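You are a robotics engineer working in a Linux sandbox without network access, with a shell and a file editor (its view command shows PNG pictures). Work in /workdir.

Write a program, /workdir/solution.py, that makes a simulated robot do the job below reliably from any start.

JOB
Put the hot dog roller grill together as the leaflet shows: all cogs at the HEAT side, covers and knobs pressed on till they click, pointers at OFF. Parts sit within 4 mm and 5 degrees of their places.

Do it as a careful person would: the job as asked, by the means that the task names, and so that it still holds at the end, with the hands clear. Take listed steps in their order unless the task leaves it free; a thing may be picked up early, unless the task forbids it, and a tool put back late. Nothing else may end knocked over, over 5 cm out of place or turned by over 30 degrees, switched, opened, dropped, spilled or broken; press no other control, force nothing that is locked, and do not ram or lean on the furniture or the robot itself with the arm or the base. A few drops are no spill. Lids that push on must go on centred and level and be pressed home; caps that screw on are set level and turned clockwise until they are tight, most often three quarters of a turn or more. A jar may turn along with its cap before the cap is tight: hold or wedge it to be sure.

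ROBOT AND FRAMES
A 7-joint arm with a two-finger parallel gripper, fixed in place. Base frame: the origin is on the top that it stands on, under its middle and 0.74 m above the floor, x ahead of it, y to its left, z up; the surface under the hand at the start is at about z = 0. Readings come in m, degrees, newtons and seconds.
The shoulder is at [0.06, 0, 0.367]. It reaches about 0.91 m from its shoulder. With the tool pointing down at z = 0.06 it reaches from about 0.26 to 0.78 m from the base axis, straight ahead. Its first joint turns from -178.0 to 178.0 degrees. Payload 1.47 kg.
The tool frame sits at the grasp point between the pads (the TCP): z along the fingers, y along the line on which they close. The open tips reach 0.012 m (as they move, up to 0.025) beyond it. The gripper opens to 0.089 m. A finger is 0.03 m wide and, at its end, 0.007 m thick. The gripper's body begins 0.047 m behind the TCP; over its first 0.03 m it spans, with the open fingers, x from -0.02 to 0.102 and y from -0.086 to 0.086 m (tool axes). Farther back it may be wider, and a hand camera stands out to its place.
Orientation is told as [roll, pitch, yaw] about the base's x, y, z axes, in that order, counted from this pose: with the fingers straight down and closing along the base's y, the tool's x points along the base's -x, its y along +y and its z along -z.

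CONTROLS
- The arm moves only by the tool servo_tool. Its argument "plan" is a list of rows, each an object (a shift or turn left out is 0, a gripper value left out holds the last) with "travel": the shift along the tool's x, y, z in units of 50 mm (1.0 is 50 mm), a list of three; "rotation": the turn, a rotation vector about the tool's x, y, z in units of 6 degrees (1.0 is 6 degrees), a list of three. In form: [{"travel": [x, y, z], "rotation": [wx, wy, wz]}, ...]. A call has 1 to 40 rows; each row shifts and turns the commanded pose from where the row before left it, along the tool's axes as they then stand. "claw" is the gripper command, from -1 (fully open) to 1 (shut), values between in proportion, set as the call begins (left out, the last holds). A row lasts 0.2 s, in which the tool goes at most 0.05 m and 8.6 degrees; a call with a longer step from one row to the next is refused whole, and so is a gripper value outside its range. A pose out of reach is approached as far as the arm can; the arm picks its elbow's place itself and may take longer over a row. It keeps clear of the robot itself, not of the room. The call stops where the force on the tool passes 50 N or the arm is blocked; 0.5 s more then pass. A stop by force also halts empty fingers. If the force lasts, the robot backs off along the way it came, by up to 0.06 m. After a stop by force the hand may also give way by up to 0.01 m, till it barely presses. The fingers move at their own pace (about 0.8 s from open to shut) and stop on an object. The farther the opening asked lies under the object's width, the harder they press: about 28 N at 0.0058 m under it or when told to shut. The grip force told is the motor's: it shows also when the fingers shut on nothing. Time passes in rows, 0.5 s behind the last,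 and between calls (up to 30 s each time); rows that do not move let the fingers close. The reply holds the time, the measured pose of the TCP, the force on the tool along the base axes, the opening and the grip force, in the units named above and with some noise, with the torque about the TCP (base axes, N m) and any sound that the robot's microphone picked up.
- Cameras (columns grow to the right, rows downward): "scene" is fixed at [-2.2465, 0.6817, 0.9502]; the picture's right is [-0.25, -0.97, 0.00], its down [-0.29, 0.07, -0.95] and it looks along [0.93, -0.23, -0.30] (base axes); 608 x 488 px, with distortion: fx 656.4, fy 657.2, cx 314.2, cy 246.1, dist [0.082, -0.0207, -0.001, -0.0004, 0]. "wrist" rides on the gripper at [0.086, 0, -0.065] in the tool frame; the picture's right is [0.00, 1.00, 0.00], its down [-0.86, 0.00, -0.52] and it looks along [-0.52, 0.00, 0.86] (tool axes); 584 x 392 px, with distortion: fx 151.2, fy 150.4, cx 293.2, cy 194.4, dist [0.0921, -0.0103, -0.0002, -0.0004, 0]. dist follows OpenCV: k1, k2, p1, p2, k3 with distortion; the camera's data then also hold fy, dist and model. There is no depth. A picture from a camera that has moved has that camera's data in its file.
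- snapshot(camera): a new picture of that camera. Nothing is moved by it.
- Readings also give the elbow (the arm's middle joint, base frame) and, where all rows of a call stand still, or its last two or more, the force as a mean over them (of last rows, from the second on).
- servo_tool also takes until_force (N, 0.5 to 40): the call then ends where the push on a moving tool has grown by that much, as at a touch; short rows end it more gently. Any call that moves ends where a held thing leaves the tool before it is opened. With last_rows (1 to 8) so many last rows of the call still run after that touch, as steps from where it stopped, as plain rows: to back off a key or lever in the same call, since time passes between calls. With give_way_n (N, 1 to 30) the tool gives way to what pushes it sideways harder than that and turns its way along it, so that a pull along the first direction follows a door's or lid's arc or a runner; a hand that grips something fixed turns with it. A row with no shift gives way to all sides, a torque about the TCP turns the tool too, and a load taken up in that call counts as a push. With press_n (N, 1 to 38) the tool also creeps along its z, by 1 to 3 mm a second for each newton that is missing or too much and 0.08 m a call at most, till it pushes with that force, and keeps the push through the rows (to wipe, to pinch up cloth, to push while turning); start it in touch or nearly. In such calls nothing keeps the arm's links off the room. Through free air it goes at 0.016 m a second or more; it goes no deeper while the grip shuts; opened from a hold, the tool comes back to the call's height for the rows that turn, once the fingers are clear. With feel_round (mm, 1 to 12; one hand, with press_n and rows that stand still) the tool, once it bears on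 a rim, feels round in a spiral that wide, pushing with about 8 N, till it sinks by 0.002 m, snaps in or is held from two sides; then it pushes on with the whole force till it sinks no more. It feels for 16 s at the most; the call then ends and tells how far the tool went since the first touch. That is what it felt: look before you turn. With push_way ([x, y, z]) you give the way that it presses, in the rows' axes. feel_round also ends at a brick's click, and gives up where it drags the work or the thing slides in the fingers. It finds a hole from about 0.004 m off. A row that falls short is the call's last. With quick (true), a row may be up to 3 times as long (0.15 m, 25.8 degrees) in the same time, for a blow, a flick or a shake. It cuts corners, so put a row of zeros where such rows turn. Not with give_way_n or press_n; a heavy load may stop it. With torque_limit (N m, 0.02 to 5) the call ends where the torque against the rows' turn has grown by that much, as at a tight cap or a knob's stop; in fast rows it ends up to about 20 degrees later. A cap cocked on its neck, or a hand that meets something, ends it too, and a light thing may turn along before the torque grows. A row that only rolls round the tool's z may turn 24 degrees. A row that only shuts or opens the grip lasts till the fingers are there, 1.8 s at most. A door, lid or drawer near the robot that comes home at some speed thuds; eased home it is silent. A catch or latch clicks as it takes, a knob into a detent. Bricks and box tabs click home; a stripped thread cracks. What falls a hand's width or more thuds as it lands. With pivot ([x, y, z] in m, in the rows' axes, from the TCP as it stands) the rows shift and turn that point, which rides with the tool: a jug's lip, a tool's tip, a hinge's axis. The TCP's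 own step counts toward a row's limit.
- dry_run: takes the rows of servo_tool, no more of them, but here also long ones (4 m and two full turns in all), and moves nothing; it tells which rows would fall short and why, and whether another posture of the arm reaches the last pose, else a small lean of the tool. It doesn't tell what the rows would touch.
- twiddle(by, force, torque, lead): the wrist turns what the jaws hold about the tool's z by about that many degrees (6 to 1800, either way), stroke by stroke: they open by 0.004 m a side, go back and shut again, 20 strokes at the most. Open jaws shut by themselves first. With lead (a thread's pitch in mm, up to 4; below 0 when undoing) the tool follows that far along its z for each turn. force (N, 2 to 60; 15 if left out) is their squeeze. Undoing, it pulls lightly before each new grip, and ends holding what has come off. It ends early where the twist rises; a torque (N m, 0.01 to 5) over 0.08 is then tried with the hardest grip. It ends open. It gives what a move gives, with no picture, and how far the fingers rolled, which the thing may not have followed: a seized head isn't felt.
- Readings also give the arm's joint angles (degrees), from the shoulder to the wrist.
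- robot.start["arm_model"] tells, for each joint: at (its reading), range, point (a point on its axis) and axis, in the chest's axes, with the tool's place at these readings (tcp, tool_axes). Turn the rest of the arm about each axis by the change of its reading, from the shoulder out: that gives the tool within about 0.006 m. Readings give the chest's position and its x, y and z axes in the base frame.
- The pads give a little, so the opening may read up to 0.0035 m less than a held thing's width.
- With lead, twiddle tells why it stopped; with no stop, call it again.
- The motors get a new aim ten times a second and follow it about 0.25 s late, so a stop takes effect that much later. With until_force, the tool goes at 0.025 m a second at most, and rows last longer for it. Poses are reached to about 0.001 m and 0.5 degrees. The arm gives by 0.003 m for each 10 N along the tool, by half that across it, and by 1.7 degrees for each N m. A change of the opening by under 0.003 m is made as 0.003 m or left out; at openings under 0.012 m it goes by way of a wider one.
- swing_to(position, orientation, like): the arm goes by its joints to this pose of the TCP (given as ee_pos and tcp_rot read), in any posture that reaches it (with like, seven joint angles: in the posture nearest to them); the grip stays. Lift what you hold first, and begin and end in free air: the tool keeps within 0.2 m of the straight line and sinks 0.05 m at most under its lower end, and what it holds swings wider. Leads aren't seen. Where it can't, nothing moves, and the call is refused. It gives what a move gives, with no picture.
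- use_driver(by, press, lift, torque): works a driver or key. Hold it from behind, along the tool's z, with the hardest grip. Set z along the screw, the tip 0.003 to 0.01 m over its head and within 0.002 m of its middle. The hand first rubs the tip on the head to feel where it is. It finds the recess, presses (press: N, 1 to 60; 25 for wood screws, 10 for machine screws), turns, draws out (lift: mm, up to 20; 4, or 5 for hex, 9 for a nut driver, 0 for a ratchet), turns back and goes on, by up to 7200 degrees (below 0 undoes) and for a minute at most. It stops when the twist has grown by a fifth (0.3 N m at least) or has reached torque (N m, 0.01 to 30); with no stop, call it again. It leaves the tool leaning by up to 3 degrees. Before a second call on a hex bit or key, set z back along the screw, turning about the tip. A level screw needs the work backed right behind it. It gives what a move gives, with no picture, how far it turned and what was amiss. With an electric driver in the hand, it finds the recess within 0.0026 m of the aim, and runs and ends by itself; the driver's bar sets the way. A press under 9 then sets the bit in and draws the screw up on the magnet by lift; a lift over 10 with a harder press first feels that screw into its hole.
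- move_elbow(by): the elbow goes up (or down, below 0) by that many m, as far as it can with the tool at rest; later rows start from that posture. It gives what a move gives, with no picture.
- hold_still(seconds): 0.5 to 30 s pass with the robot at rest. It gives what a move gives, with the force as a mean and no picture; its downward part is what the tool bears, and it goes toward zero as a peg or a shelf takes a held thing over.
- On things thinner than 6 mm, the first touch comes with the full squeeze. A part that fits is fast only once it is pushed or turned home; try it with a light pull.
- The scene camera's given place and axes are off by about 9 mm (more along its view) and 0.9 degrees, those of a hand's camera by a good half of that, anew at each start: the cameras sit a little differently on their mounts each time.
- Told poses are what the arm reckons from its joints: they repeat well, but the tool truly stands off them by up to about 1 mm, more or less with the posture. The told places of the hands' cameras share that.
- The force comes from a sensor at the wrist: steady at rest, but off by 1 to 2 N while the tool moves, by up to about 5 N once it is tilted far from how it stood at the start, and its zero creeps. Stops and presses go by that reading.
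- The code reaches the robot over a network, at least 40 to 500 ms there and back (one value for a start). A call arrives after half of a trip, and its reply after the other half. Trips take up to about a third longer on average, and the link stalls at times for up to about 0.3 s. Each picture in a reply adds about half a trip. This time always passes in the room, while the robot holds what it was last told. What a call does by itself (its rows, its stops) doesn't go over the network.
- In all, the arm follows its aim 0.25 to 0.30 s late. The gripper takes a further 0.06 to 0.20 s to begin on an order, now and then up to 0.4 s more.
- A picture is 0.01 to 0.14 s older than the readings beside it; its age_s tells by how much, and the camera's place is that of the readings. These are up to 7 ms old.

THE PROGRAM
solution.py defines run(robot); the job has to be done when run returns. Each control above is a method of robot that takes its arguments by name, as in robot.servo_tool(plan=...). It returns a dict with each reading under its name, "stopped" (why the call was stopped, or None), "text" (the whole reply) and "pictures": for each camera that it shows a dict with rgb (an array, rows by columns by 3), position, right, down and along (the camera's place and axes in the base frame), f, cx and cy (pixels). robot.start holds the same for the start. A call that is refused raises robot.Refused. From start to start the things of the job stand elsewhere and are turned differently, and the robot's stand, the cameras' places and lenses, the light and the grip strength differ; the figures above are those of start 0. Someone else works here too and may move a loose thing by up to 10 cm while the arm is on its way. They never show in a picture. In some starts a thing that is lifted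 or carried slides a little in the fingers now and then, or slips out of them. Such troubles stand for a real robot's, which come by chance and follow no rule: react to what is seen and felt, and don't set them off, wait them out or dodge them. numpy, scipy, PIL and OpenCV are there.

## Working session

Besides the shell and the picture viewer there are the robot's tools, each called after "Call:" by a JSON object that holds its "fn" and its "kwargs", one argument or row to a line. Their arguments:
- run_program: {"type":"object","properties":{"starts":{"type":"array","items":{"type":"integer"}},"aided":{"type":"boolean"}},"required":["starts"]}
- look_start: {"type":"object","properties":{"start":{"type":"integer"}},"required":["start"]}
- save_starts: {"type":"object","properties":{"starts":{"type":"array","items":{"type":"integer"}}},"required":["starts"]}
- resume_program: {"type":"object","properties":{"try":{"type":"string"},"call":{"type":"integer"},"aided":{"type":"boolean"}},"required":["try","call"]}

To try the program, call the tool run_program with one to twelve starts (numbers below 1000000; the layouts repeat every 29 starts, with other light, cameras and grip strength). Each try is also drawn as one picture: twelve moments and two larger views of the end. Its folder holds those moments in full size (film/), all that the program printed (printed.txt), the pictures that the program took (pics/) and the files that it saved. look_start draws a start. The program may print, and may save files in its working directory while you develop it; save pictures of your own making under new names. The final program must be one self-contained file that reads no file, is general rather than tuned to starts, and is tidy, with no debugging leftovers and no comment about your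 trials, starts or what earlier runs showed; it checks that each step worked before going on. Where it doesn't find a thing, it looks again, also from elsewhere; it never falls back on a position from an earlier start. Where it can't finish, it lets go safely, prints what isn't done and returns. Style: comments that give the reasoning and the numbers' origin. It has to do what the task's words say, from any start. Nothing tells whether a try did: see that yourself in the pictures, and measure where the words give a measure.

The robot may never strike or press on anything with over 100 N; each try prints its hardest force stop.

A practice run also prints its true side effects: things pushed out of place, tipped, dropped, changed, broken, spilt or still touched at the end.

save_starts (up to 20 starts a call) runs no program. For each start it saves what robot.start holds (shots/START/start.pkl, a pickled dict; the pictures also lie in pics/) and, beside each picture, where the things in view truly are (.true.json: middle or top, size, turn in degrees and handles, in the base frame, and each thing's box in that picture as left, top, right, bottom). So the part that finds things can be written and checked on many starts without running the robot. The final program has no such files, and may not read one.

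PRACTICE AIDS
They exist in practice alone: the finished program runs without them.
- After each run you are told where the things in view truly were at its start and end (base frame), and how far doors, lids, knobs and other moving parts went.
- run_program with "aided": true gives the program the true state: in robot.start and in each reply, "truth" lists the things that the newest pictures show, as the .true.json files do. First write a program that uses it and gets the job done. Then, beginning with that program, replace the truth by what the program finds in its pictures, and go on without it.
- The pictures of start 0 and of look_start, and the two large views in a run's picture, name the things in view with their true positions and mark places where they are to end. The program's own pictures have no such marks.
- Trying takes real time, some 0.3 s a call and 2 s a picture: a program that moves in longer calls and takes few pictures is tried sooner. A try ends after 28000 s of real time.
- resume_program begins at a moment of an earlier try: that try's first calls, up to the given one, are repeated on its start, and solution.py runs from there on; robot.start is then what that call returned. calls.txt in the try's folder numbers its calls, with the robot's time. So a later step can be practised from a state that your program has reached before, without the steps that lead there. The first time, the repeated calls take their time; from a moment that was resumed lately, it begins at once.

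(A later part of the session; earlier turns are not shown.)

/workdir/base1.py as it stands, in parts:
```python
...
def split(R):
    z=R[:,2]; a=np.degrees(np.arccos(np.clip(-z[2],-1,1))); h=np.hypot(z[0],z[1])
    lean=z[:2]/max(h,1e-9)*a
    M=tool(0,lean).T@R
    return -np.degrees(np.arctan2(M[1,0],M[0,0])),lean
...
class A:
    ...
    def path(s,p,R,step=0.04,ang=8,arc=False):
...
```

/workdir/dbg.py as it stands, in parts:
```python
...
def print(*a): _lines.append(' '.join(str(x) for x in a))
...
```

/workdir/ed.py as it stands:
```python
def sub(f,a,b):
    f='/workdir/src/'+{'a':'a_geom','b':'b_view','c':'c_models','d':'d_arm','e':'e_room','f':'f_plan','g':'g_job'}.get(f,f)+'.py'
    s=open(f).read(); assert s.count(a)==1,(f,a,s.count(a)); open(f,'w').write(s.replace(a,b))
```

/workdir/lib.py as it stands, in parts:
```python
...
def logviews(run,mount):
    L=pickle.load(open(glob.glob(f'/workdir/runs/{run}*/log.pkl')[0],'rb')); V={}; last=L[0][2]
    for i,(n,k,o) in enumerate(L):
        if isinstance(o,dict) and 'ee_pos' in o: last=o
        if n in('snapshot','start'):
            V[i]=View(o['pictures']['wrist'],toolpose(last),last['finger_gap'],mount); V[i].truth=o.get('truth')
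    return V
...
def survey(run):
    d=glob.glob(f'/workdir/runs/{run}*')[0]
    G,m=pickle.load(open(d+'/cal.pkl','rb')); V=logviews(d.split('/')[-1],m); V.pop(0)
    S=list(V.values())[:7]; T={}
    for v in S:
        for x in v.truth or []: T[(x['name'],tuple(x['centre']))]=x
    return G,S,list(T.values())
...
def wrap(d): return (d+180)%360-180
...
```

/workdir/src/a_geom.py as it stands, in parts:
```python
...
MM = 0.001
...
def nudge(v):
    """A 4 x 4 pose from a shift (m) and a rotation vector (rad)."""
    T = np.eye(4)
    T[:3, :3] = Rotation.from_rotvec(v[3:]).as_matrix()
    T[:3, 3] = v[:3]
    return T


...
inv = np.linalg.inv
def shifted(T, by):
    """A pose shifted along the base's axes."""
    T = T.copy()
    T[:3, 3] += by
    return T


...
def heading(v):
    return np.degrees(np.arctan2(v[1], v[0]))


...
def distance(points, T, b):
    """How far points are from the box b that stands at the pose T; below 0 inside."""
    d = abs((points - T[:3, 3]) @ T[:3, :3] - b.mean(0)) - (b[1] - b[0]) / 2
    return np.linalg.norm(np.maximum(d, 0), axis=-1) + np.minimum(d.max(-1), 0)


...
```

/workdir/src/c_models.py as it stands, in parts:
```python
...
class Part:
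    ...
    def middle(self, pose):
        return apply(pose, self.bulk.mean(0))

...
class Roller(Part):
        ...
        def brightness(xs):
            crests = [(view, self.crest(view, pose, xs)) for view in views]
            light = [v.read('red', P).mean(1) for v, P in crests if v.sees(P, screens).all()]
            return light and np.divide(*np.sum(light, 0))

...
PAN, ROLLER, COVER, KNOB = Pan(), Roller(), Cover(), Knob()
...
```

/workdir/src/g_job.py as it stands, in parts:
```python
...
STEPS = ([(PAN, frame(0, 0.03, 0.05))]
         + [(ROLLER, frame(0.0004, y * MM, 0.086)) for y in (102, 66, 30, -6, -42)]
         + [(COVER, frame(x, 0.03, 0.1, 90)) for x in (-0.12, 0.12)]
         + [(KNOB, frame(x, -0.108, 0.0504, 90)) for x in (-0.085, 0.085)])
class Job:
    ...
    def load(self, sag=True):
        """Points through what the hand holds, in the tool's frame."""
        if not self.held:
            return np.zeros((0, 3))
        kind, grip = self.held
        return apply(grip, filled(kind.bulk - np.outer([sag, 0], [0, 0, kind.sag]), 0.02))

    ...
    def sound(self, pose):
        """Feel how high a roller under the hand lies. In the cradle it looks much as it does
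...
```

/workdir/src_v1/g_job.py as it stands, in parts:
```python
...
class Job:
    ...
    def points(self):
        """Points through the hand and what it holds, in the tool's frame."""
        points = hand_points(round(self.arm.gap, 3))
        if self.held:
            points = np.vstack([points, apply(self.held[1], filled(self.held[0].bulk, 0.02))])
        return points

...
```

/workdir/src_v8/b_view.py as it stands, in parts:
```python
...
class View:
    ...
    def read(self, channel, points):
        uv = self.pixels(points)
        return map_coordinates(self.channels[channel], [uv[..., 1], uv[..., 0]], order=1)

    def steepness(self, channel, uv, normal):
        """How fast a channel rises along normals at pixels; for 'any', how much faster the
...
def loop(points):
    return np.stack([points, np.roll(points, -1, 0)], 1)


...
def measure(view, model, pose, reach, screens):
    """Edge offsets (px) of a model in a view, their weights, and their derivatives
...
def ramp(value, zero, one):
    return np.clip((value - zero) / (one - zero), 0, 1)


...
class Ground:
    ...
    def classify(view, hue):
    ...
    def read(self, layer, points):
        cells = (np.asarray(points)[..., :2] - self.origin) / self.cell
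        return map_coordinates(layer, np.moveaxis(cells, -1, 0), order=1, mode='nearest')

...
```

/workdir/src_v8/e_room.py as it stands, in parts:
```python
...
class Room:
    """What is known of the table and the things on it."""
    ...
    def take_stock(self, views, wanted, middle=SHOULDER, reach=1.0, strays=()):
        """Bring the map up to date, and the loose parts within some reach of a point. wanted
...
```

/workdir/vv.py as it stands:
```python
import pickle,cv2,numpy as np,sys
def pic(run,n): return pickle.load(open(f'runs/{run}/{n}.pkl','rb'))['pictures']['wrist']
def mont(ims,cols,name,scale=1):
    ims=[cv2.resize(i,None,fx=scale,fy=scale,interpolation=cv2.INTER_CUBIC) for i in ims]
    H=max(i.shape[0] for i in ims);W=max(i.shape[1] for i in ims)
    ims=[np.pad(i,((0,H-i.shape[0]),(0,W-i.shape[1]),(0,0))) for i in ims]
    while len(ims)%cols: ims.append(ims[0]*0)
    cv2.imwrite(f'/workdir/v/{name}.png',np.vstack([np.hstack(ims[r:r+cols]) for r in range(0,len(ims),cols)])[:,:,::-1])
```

```bash
cd /workdir && cat > t53.py <<'EOF'
from lib import *
import sys
par=int(sys.argv[1])
runs=sorted(glob.glob('runs/05[01]_*')+glob.glob('runs/046_*'))[par::2]
for d in runs:
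    G,S,T=survey(os.path.basename(d))
    room=Room(S,G); room.take_stock(S,[k for k,_ in STEPS])
    out=[]
    for kind,pose in room.loose:
        C=[t for t in T if t['name']==kind.name]
        t=min(C,key=lambda t:np.linalg.norm(np.array(t['centre'])-kind.middle(pose))) if C else None
        e=np.linalg.norm((np.array(t['centre'])-kind.middle(pose))[:2])*1000 if t else 999
        a=abs(wrap(t['yaw']-heading(pose[:,0]))) if kind is ROLLER else 0
        out.append(kind.name[0]+(f'({e:.0f},{a:.0f})' if e>20 or a>10 else ''))
    print(os.path.basename(d),len(out),' '.join(out),flush=True)
EOF
(python3 t53.py 0 | grep -v stock > v/o0.txt &  python3 t53.py 1 | grep -v stock > v/o1.txt; wait); cat v/o0.txt v/o1.txt
```

```text
046_start136 10 b b r r r r r(843,177) d c c
046_start150 10 b b r r r r r d c c
046_start153 9 b b r r r r d c c
046_start162 9 b b r r r r r c c
046_start167 10 b b r r r r r d c c
046_start178 10 b b r r r r r d c c
050_start203 10 b b r r r r r d c c
050_start206 10 b b r r r r r(155,5) d c c
050_start212 10 b b r r r r r d c c
050_start214 9 b b r r r r r d c
050_start218 10 b b r r r r r d c c
050_start221 10 b b r r r r r d c c
051_start219 10 b b r r r r r d c c
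051_start226 10 b b r r r r r d c c
051_start228 10 b b r r r r r d c c
051_start231 10 b b r r r r r d c c
051_start237 10 b b r r(25,2) r r r d c c
051_start240 10 b b r r r r r d c c
046_start146 10 b b r r r r r d c c
046_start151 10 b b r r r r r d c c
046_start158 9 b b r r r r r d c
046_start164 10 b b r r r r r d c c
046_start171 10 b b r r r r r d c c
046_start186 10 b b r r r r r d c c
050_start205 10 b b r r r r r d c c
050_start210 10 b b r r r r r d c c
050_start213 10 b b r r r r r d c c
050_start217 10 b b r r r r r d c c
050_start219 10 b b r r r r r d c c
050_start224 10 b b r r r r r d c c
051_start221 10 b b r r r r r d c c
051_start227 10 b b r r r r r d c c
051_start230 10 b b r r r r r d c c
051_start233 10 b b r r r r r d c c
051_start238 10 b b r r r r r d c c
051_start244 10 b b r r r r r d c c
```

```bash
cd /workdir && cat > final.sh <<'EOF'
cd /workdir; cat src/[a-y]_*.py | grep -v '# DEV$' > ${1:-solution.py}; python3 -m py_compile ${1:-solution.py}
EOF
sh final.sh v/fin.py; wc -l v/fin.py; awk 'length>100' v/fin.py | wc -l; awk 'length>110' v/fin.py | wc -l;  python3 -m pyflakes v/fin.py 2>&1 | head; python3 -m pycodestyle --version; python3 - <<'EOF'
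import ast,re,collections
s=open('/workdir/v/fin.py').read(); t=ast.parse(s)
names=collections.Counter(re.findall(r'[A-Za-z_]\w*',s))
for n in ast.walk(t):
    if isinstance(n,(ast.FunctionDef,ast.ClassDef)):
        if names[n.name]<2: print('unused',n.name)
    if isinstance(n,ast.Name) and isinstance(n.ctx,ast.Store) and names[n.id]<2: print('unused var',n.id)
    if isinstance(n,ast.FunctionDef):
        used={m.id for m in ast.walk(n) if isinstance(m,ast.Name) and isinstance(m.ctx,ast.Load)}
        for m in ast.walk(n):
            if isinstance(m,ast.Name) and isinstance(m.ctx,ast.Store) and m.id not in used and m.id!='_': print('unused local',n.name,m.id)
print([n.name for n in ast.walk(t) if isinstance(n,(ast.FunctionDef,ast.ClassDef)) and not ast.get_docstring(n) and n.end_lineno-n.lineno>4])
EOF
python3 --version
```

```text
2167 v/fin.py
58
19
python3.13: No module named pyflakes
unused local take_stock layer
unused local take_stock layer
['Pan', 'Roller', 'Cover', 'Knob', 'next_move', 'Job', 'run', '__init__', '__init__', 'classify', '__init__', 'note', 'swing', '__init__', '__init__', 'take', 'put_in', 'turn_over', 'misfit']
Python 3.13.15
python3.13: No module named pycodestyle
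```

```bash
cd /workdir && awk 'length>104 && !/# DEV$/ {print FILENAME":"FNR": "$0}' src/*.py
```

```text
src/b_view.py:76:                                              [(a * b).mean(2) for a, b in ((gx, gx), (gx, gy), (gy, gy))])
src/b_view.py:81:         along, across = (np.sqrt(abs((slope * np.c_[a * a, 2 * a * b, b * b]).sum(-1))) for a, b in ((x, y), (y, -x)))
src/b_view.py:140:     profile = np.array([map_coordinates(plane, [at[..., 1], at[..., 0]], order=1, mode='nearest').mean(-1)
src/b_view.py:184:         m = np.vstack([np.zeros((0, 14))] + [rows for v in views for rows in measure(v, model, pose, reach, screens)])
src/b_view.py:278:                           ramp(bright, 0.6, 0.35), b - hue[1] - abs(a - hue[0]) > -0.12]).astype(np.float32)
src/b_view.py:325:     black = gaussian_filter(left * black * count, 1) - 2 * gaussian_filter(left * black * count, (4, 4, 1))
src/c_models.py:190:                                              for part, own in zip(steel, ([self.cog_box], roots, roots))]
src/c_models.py:233:         light = view.read('red', self.crest(view, pose, outward * (s + (99.6 if outward > 0 else 89.3))))
src/c_models.py:244:                 for spin in (0, 180) for pitch in (0, -10, 12, 24) for depth in (7, 4) for off in (16, 28)]
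src/c_models.py:311:         pose = search(views, self.shape, self.lie(*foot, np.eye(4)), {0: (10, 1.5), 1: (10, 1.5)}, screens)[0]
src/c_models.py:406:         guess, share = fit(views, kind.edges, guess, (5, 5, height, 0, 0, 5), screens=screens, axes=level)
src/c_models.py:419:     return ground.read(np.where(ground.seen, ground.solid, 1), kind.middle(pose) + core @ pose[:3, :3].T).mean()
src/d_arm.py:31:     lean, side = np.array([x, y]) * np.degrees(np.arccos(np.clip(-z, -1, 1))) / max(np.hypot(x, y), 1e-9)
src/d_arm.py:50:                         .as_matrix() @ DOWN[:3, :3] @ Rotation.from_rotvec(s[:, 4:], degrees=True).as_matrix())
src/e_room.py:40:         foot = min((frame(x, y, 0, yaw + a) for a in (0, 180)), key=lambda T: apply(inv(T), grill[:3, 3])[1])
src/e_room.py:61:     return max((fit([view], grill_edges, T, (10, 10, 10, 0, 0, 3), (4, 3, 2, 1.5)) for T in poses), key=second)
src/e_room.py:67:     poses = sorted((search([view], grill_edges, seed @ frame(yaw=yaw), ranges) for yaw in yaws), key=second)
src/e_room.py:133:             outline_ = cv2.convexHull(((points[:, :2] - ground.origin) / ground.cell)[:, ::-1].round().astype(np.int32))
src/e_room.py:155:             spots = black_spots(views, self.hue, around, screens, self.obstacles(), [(BASE, b) for b in STAND])
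src/e_room.py:161:                 if share - self.doubt(pose) / 3 > max(kind.likely, 0.55) and not self.is_taken(kind, pose)][:1]
src/e_room.py:167:         low, high = (Ground(views, self.hue, (0.25, 0), 0.9, z, screens=screens) for z in (0.014, 0.022))
src/e_room.py:181:             found += [(T, 0.48) for other, T in known if other is kind and solidity(kind, T, ground) > 0.3]
src/f_plan.py:41:     if -150 < roll < 40 and bearing < 50 and r < 0.5 and z < 0.22 and np.hypot(lean, side) < 21 and out > 0.06:
src/f_plan.py:62:     return 4 * np.sum(np.maximum(1 - np.array(gaps) / margin, 0) ** 2) + min(4 * overhang ** 2, 25 + overhang)
src/f_plan.py:111:     return bare.all() and all(distance(patch, *o).min() > 0 for o in room.obstacles() if o[0] is not but)
src/f_plan.py:120:     return (spot for spot in spots if distance(spot[:3, 3], *room.table) < -0.12 and is_free(room, kind, spot, pose))
src/f_plan.py:175:                                apply(end @ grasp, [[-0.015, 0, TIP], [0.015, 0, TIP]])[:, 2].min() - 0.002))
src/f_plan.py:183:     grasp = min((upper @ like @ pinch(-14, 0, 3, pitch) for like in COVER.likenesses for pitch in (0, 15)),
src/f_plan.py:185:     for spot in free_spots(room, COVER, pose) if stand(room, pose @ grasp, COVER.opening, pose) < np.inf else ():
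src/f_plan.py:186:         end = COVER.lie(*spot[:3, 3], frame(yaw=heading(spot[:, 0])) @ tilt(about_x=36) @ inv(upper) @ frame(z=0.008))
src/f_plan.py:216:         return (stand(room, spot @ END_GRASP, COVER.opening, pose) + abs(stance(spot @ END_GRASP)[3]) / 3
src/f_plan.py:217:                 + max(map(strain, up + down)) + crowding(room, up + down, hand_points(COVER.width), 0.03, pose))
src/f_plan.py:265:         cost, tool = min(((cost + stand(room, shifted(T, by), 0, pose), T) for cost, T in tools), key=first)
src/f_plan.py:289:     poses = [hand_pose(r + 0.033 * (variant % 3), bearing + 5 * variant % 12, height, roll + 20 * (variant % 4))
src/f_plan.py:290:              for r in np.arange(0.2, 0.61, 0.1) for bearing in range(-120, 120, 12) for roll in (-120, -30, 60)]
src/f_plan.py:292:     merit = np.array([v.sees(points, screens) * ramp(np.linalg.norm(points - v.eye[:3, 3], axis=1), 2.4 * height, height)
src/g_job.py:63:             close = [self.look_from(hand_pose(max(r, 0.28), bearing, 0.24, roll)) for roll in (-100, 0, 100)]
src/g_job.py:81:         poses = vantages(room, self.view, points, *((0.28, 6) if around is None else (0.22, 4)), self.surveys)
src/g_job.py:164:                 cost += min(strains(aloft(T))[self.arm.flipped], 20) + crowding(self.room, poses, points, 0.008)
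src/g_job.py:204:         arm.servo(target, **({'step': 0.005, 'until_force': 8} if arm.aim[2, 3] > target[2, 3] + 0.002 else {}))
src/g_job.py:371:         for view in self.views_from([aloft(self.arm.aim)] + vantages(room, self.view, marks, 0.19, 2, self.surveys)):
```

```bash
cd /workdir && cp -r src src_v9 && cat > replay.py <<'EOF'
"""python3 replay.py FILE RUN... : feed logged replies to a program; tell where its commands first differ"""
import sys,pickle,glob,time,numpy as np
class Diverged(BaseException): pass
def flat(v):
    if isinstance(v,dict): return [x for k in sorted(v) for x in flat(v[k])]
    if isinstance(v,(list,tuple)): return [x for u in v for x in flat(u)]
    return [0.0] if isinstance(v,str) else [float(v)]
class R:
    class Refused(Exception): pass
    def __init__(s,L): s.L=L; s.i=0; s.start=L[0][2]
    def __getattr__(s,n):
        def f(**k):
            s.i+=1
            if s.i>=len(s.L): raise Diverged('past the end')
            m,kk,o=s.L[s.i]; a,b=flat(k),flat(kk)
            if m!=n or sorted(k)!=sorted(kk) or len(a)!=len(b) or np.abs(np.subtract(a,b)).max()>2e-3:
                raise Diverged(f'{n} vs {m} {sorted(k)} {len(a)} {len(b)}',len(a)==len(b) and np.abs(np.subtract(a,b)).max())
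            if isinstance(o,str): raise s.Refused(o)
            return o
        return f
src=open(sys.argv[1]).read()
for run in sys.argv[2:]:
    for d in sorted(glob.glob(f'/workdir/runs/{run}*/log.pkl')):
        L=pickle.load(open(d,'rb')); r=R(L); g={'print':lambda *a:None}; exec(compile(src,sys.argv[1],'exec'),g); t=time.time()
        try: g['run'](r); res='ended'
        except Diverged as e: res=e.args
        print(d.split('/')[-2],r.i,'of',len(L)-1,res,f'{time.time()-t:.0f}s',flush=True)
EOF
sh final.sh v/fin0.py; (python3 replay.py v/fin0.py 051_start237 051_start226 & python3 replay.py v/fin0.py 051_start219 051_start244; wait)
```

```text
051_start237 405 of 458 ("servo_tool vs hold_still ['claw', 'plan'] 4 1", False) 93s
051_start219 405 of 408 ended 101s
051_start226 380 of 383 ended 80s
051_start244 422 of 425 ended 98s
```

```bash
cd /workdir && cat > p3.py <<'EOF'
from ed import sub
# ---- a
sub('a','''import collections
import contextlib''','''"""Puts the hot dog roller grill together in the leaflet's order: the drip pan, five rollers from
the rear to the front with their cogs at HEAT, both bearing covers, both knobs pointing at OFF.

All seeing is done with the wrist camera, by fitting edge models to its pictures; its mount is
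first calibrated on the grill. A part is found on a map of the table, measured from close by,
taken, measured again in the fingers and against the grill, lowered until it touches, pressed on
if it has to click, and checked by sight, touch and sound. Whatever goes wrong raises Trouble:
then the hand is freed, the table is looked over again, and the step is planned anew.

Conventions
- Poses are 4 x 4 matrices, in the base frame unless told otherwise. Lengths are in m and angles
  in degrees, but boxes, rings, grasps and search ranges are written in mm.
- The sizes of the grill, its parts, the leaflet and the robot's stand were measured in calibrated
  pictures. Those of the arm and the hand come from the robot's description.
- A share is the part of a model's visible edges that the pictures confirm: 0.8 to 1 in a clear
  view of the right thing, and mostly under 0.4 by chance.
- A cost ranks plans: under 3 is comfortable, 10 is tight, and infinite can't be done.
"""
import collections
import contextlib''')
sub('a','''def shifted(T, by):''','''def shifted(T, by):''')
sub('a','''def heading(v):
''','''def heading(v):
    """The direction of a vector as seen from above."""
''')
sub('a','''def crosses(start, ends, b):''','''def clearance(points, solids):
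    """How far each point is from the nearest of some (pose, box)."""
    return np.min([distance(points, T, b) for T, b in solids], 0)


def crosses(start, ends, b):''')
# ---- b
sub('b','''            gy, gx = np.gradient(cv2.GaussianBlur(self.channels[channel], (0, 0), 1.3), axis=(0, 1))
            self.slopes[channel] = np.dstack([gx, gy] if gx.ndim == 2 else
                                             [(a * b).mean(2) for a, b in ((gx, gx), (gx, gy), (gy, gy))])
''','''            # The blur of 1.3 px, about the lens's own, takes out the grain.
            gy, gx = np.gradient(cv2.GaussianBlur(self.channels[channel], (0, 0), 1.3), axis=(0, 1))
            products = ((a * b).mean(2) for a, b in ((gx, gx), (gx, gy), (gy, gy)))
            self.slopes[channel] = np.dstack(list(products) if channel == 'any' else [gx, gy])
''')
sub('b','''        along, across = (np.sqrt(abs((slope * np.c_[a * a, 2 * a * b, b * b]).sum(-1))) for a, b in ((x, y), (y, -x)))
''','''        along, across = (np.sqrt(abs((slope * np.c_[a * a, 2 * a * b, b * b]).sum(-1)))
                         for a, b in ((x, y), (y, -x)))
''')
sub('b','''        return np.where(r2[..., None] < 5, uv * self.focal + self.centre, -1000.0)
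''','''        # Beyond the picture's corners the distortion's polynomial would fold back.
        return np.where(r2[..., None] < 5, uv * self.focal + self.centre, -1000.0)
''')
sub('b','''    def read(self, channel, points):
        uv''','''    def read(self, channel, points):
        """A channel's values where some points appear."""
        uv''')
sub('b','''        # any change of colour counts.
''','''        # any change of colour counts. The factors bring all to about the contrast of a grey picture.
''')
sub('b','''def loop(points):
''','''def loop(points):
    """The edges round a polygon."""
''')
sub('b','''    profile = np.array([map_coordinates(plane, [at[..., 1], at[..., 0]], order=1, mode='nearest').mean(-1)
                        for plane in np.moveaxis(np.atleast_3d(view.channels[channel]), 2, 0)])
''','''    profile = np.mean([map_coordinates(plane, [at[..., 1], at[..., 0]], order=1, mode='nearest')
                       for plane in np.moveaxis(np.atleast_3d(view.channels[channel]), 2, 0)], -1)
''')
sub('b','''    a, b, c = slope[rows, k - 1], slope[rows, k], slope[rows, k + 1]
''','''    # A parabola through the peak gives its place between the samples.
    a, b, c = slope[rows, k - 1], slope[rows, k], slope[rows, k + 1]
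''')
sub('b','''def fit(views, model, pose, spread, reaches=(3, 2, 1.5), screens=(), axes=None, calibrate=False):
    """Settle a model on the edges in some views.

    spread tells how far the pose may be off along and about its own axes, or those
    of the frame axes (mm, degrees; 0 holds it fixed). With calibrate the camera's
    mount is fitted too.
    Returns the pose and the share of the visible edges that lie where they should.
    """
''','''NARROW, WIDE = (3, 2, 1.5), (4, 3, 2, 1.5)      # how far (px) each round of a fit looks for edges


def fit(views, model, pose, spread, reaches=NARROW, screens=(), axes=None, calibrate=False):
    """Settle a model on the edges in some views. Returns its pose and its share.

    spread tells how far the pose may be off along and about its own axes, or those of the
    frame axes (mm, degrees; 0 holds it fixed). screens are (pose, box) that may hide it.
    With calibrate the camera's mount is fitted too, allowing it about twice its stated error.
    """
''')
sub('b','''        m = np.vstack([np.zeros((0, 14))] + [rows for v in views for rows in measure(v, model, pose, reach, screens)])
        if len(m) < 12:
            return pose, 0.0
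''','''        m = np.vstack([np.zeros((0, 14))]
                      + [rows for v in views for rows in measure(v, model, pose, reach, screens)])
        if len(m) < 12:
            return pose, 0.0
''')
sub('b','''            # Neighbouring points share their errors, so each counts as if 1 px unsure.
''','''            # Outliers count less from round to round. Neighbouring points share their
            # errors, so even a good one counts as 1 px unsure.
''')
sub('b','''            score += np.sqrt(np.clip(view.steepness(channel, uv, normal) - 1, 0, 16)).sum(1)
    best = grid[score.argmax()]
    return axes @ nudge(np.r_[best[:3] * MM, np.radians(best[3:])]) @ inv(axes) @ pose, score.max()
''','''            # The root and the cap let many fair edges outweigh a few strong ones.
            score += np.sqrt(np.clip(view.steepness(channel, uv, normal) - 1, 0, 16)).sum(1)
    best = grid[score.argmax()]
    return axes @ nudge(np.r_[best[:3] * MM, np.radians(best[3:])]) @ inv(axes) @ pose, score.max()
''')
sub('b','''def ramp(value, zero, one):
''','''def ramp(value, zero, one):
    """0 at one value and 1 at another, straight between them and level beyond."""
''')
sub('b','''    def classify(view, hue):
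        # Grey things lie about 0.42 under the table in green to blue, a wooden wall 0.2 or
        # more, and the paint over 0.6 above it in red to green. Shadows keep 40 % of the
        # table's brightness.
''','''    def classify(view, hue):
        """How solid, red, dark and plain each pixel is. Grey things lie about 0.42 under the
        table in green to blue, a wooden wall 0.2 or more, and the paint over 0.6 above it in
        red to green. Shadows keep 40 % of the table's brightness."""
''')
sub('b','''        return np.dstack([1 - yellow * ramp(bright, 0.22, 0.35), ramp(a - hue[0], 0.25, 0.6),
                          ramp(bright, 0.6, 0.35), b - hue[1] - abs(a - hue[0]) > -0.12]).astype(np.float32)

    def read(self, layer, points):
''','''        plain = b - hue[1] - abs(a - hue[0]) > -0.12
        return np.dstack([1 - yellow * ramp(bright, 0.22, 0.35), ramp(a - hue[0], 0.25, 0.6),
                          ramp(bright, 0.6, 0.35), plain]).astype(np.float32)

    def is_bare(self, points):
        return self.read(self.bare.view(np.uint8), points) > 0

    def read(self, layer, points):
        """A layer's values under some points."""
''')
sub('b','''            core, band = 1.0 * (d < -0.003), 1.0 * ((d > 0.005) & (d < 0.018))
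''','''            # The map's blur of about a cell is left out on both sides of the border.
            core, band = 1.0 * (d < -0.003), 1.0 * ((d > 0.005) & (d < 0.018))
''')
sub('b','''    shape = (105, 105, 32)
    grid = np.moveaxis(np.indices(shape), 0, -1) * 0.005 + [middle[0] - 0.26, middle[1] - 0.26, 0.007]
''','''    shape = (105, 105, 32)      # cells of 5 mm, up to the top of a roller that leans on the grill
    grid = np.moveaxis(np.indices(shape), 0, -1) * 0.005 + [*(middle[:2] - 0.26), 0.007]
''')
sub('b','''        black[seen] = np.minimum(black[seen], map_coordinates(solid * dark * (1 - red), at, order=1))
''','''        shown = map_coordinates(solid * dark * (1 - red), at, order=1)
        black[seen] = np.minimum(black[seen], shown)
''')
sub('b','''    left[left] = np.min([distance(grid[left], T, b) for T, b in known], 0) > 0.003
''','''    left[left] = clearance(grid[left], known) > 0.003
''')
sub('b','''    black = gaussian_filter(left * black * count, 1) - 2 * gaussian_filter(left * black * count, (4, 4, 1))
''','''    black *= left * count
    black = gaussian_filter(black, 1) - 2 * gaussian_filter(black, (4, 4, 1))
''')
EOF
python3 p3.py && grep -n "black_spots\|\.stray(" src/*.py | cut -c1-160
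```

```text
src/b_view.py:326:def black_spots(views, hue, middle, screens, known, backdrops):
src/e_room.py:155:            spots = black_spots(views, self.hue, around, screens, self.obstacles(), [(BASE, b) for b in STAND])
src/g_job.py:85:        strays = room.stray(views, kind, goal, middle) if fallen and self.missing(kind) else ()
```

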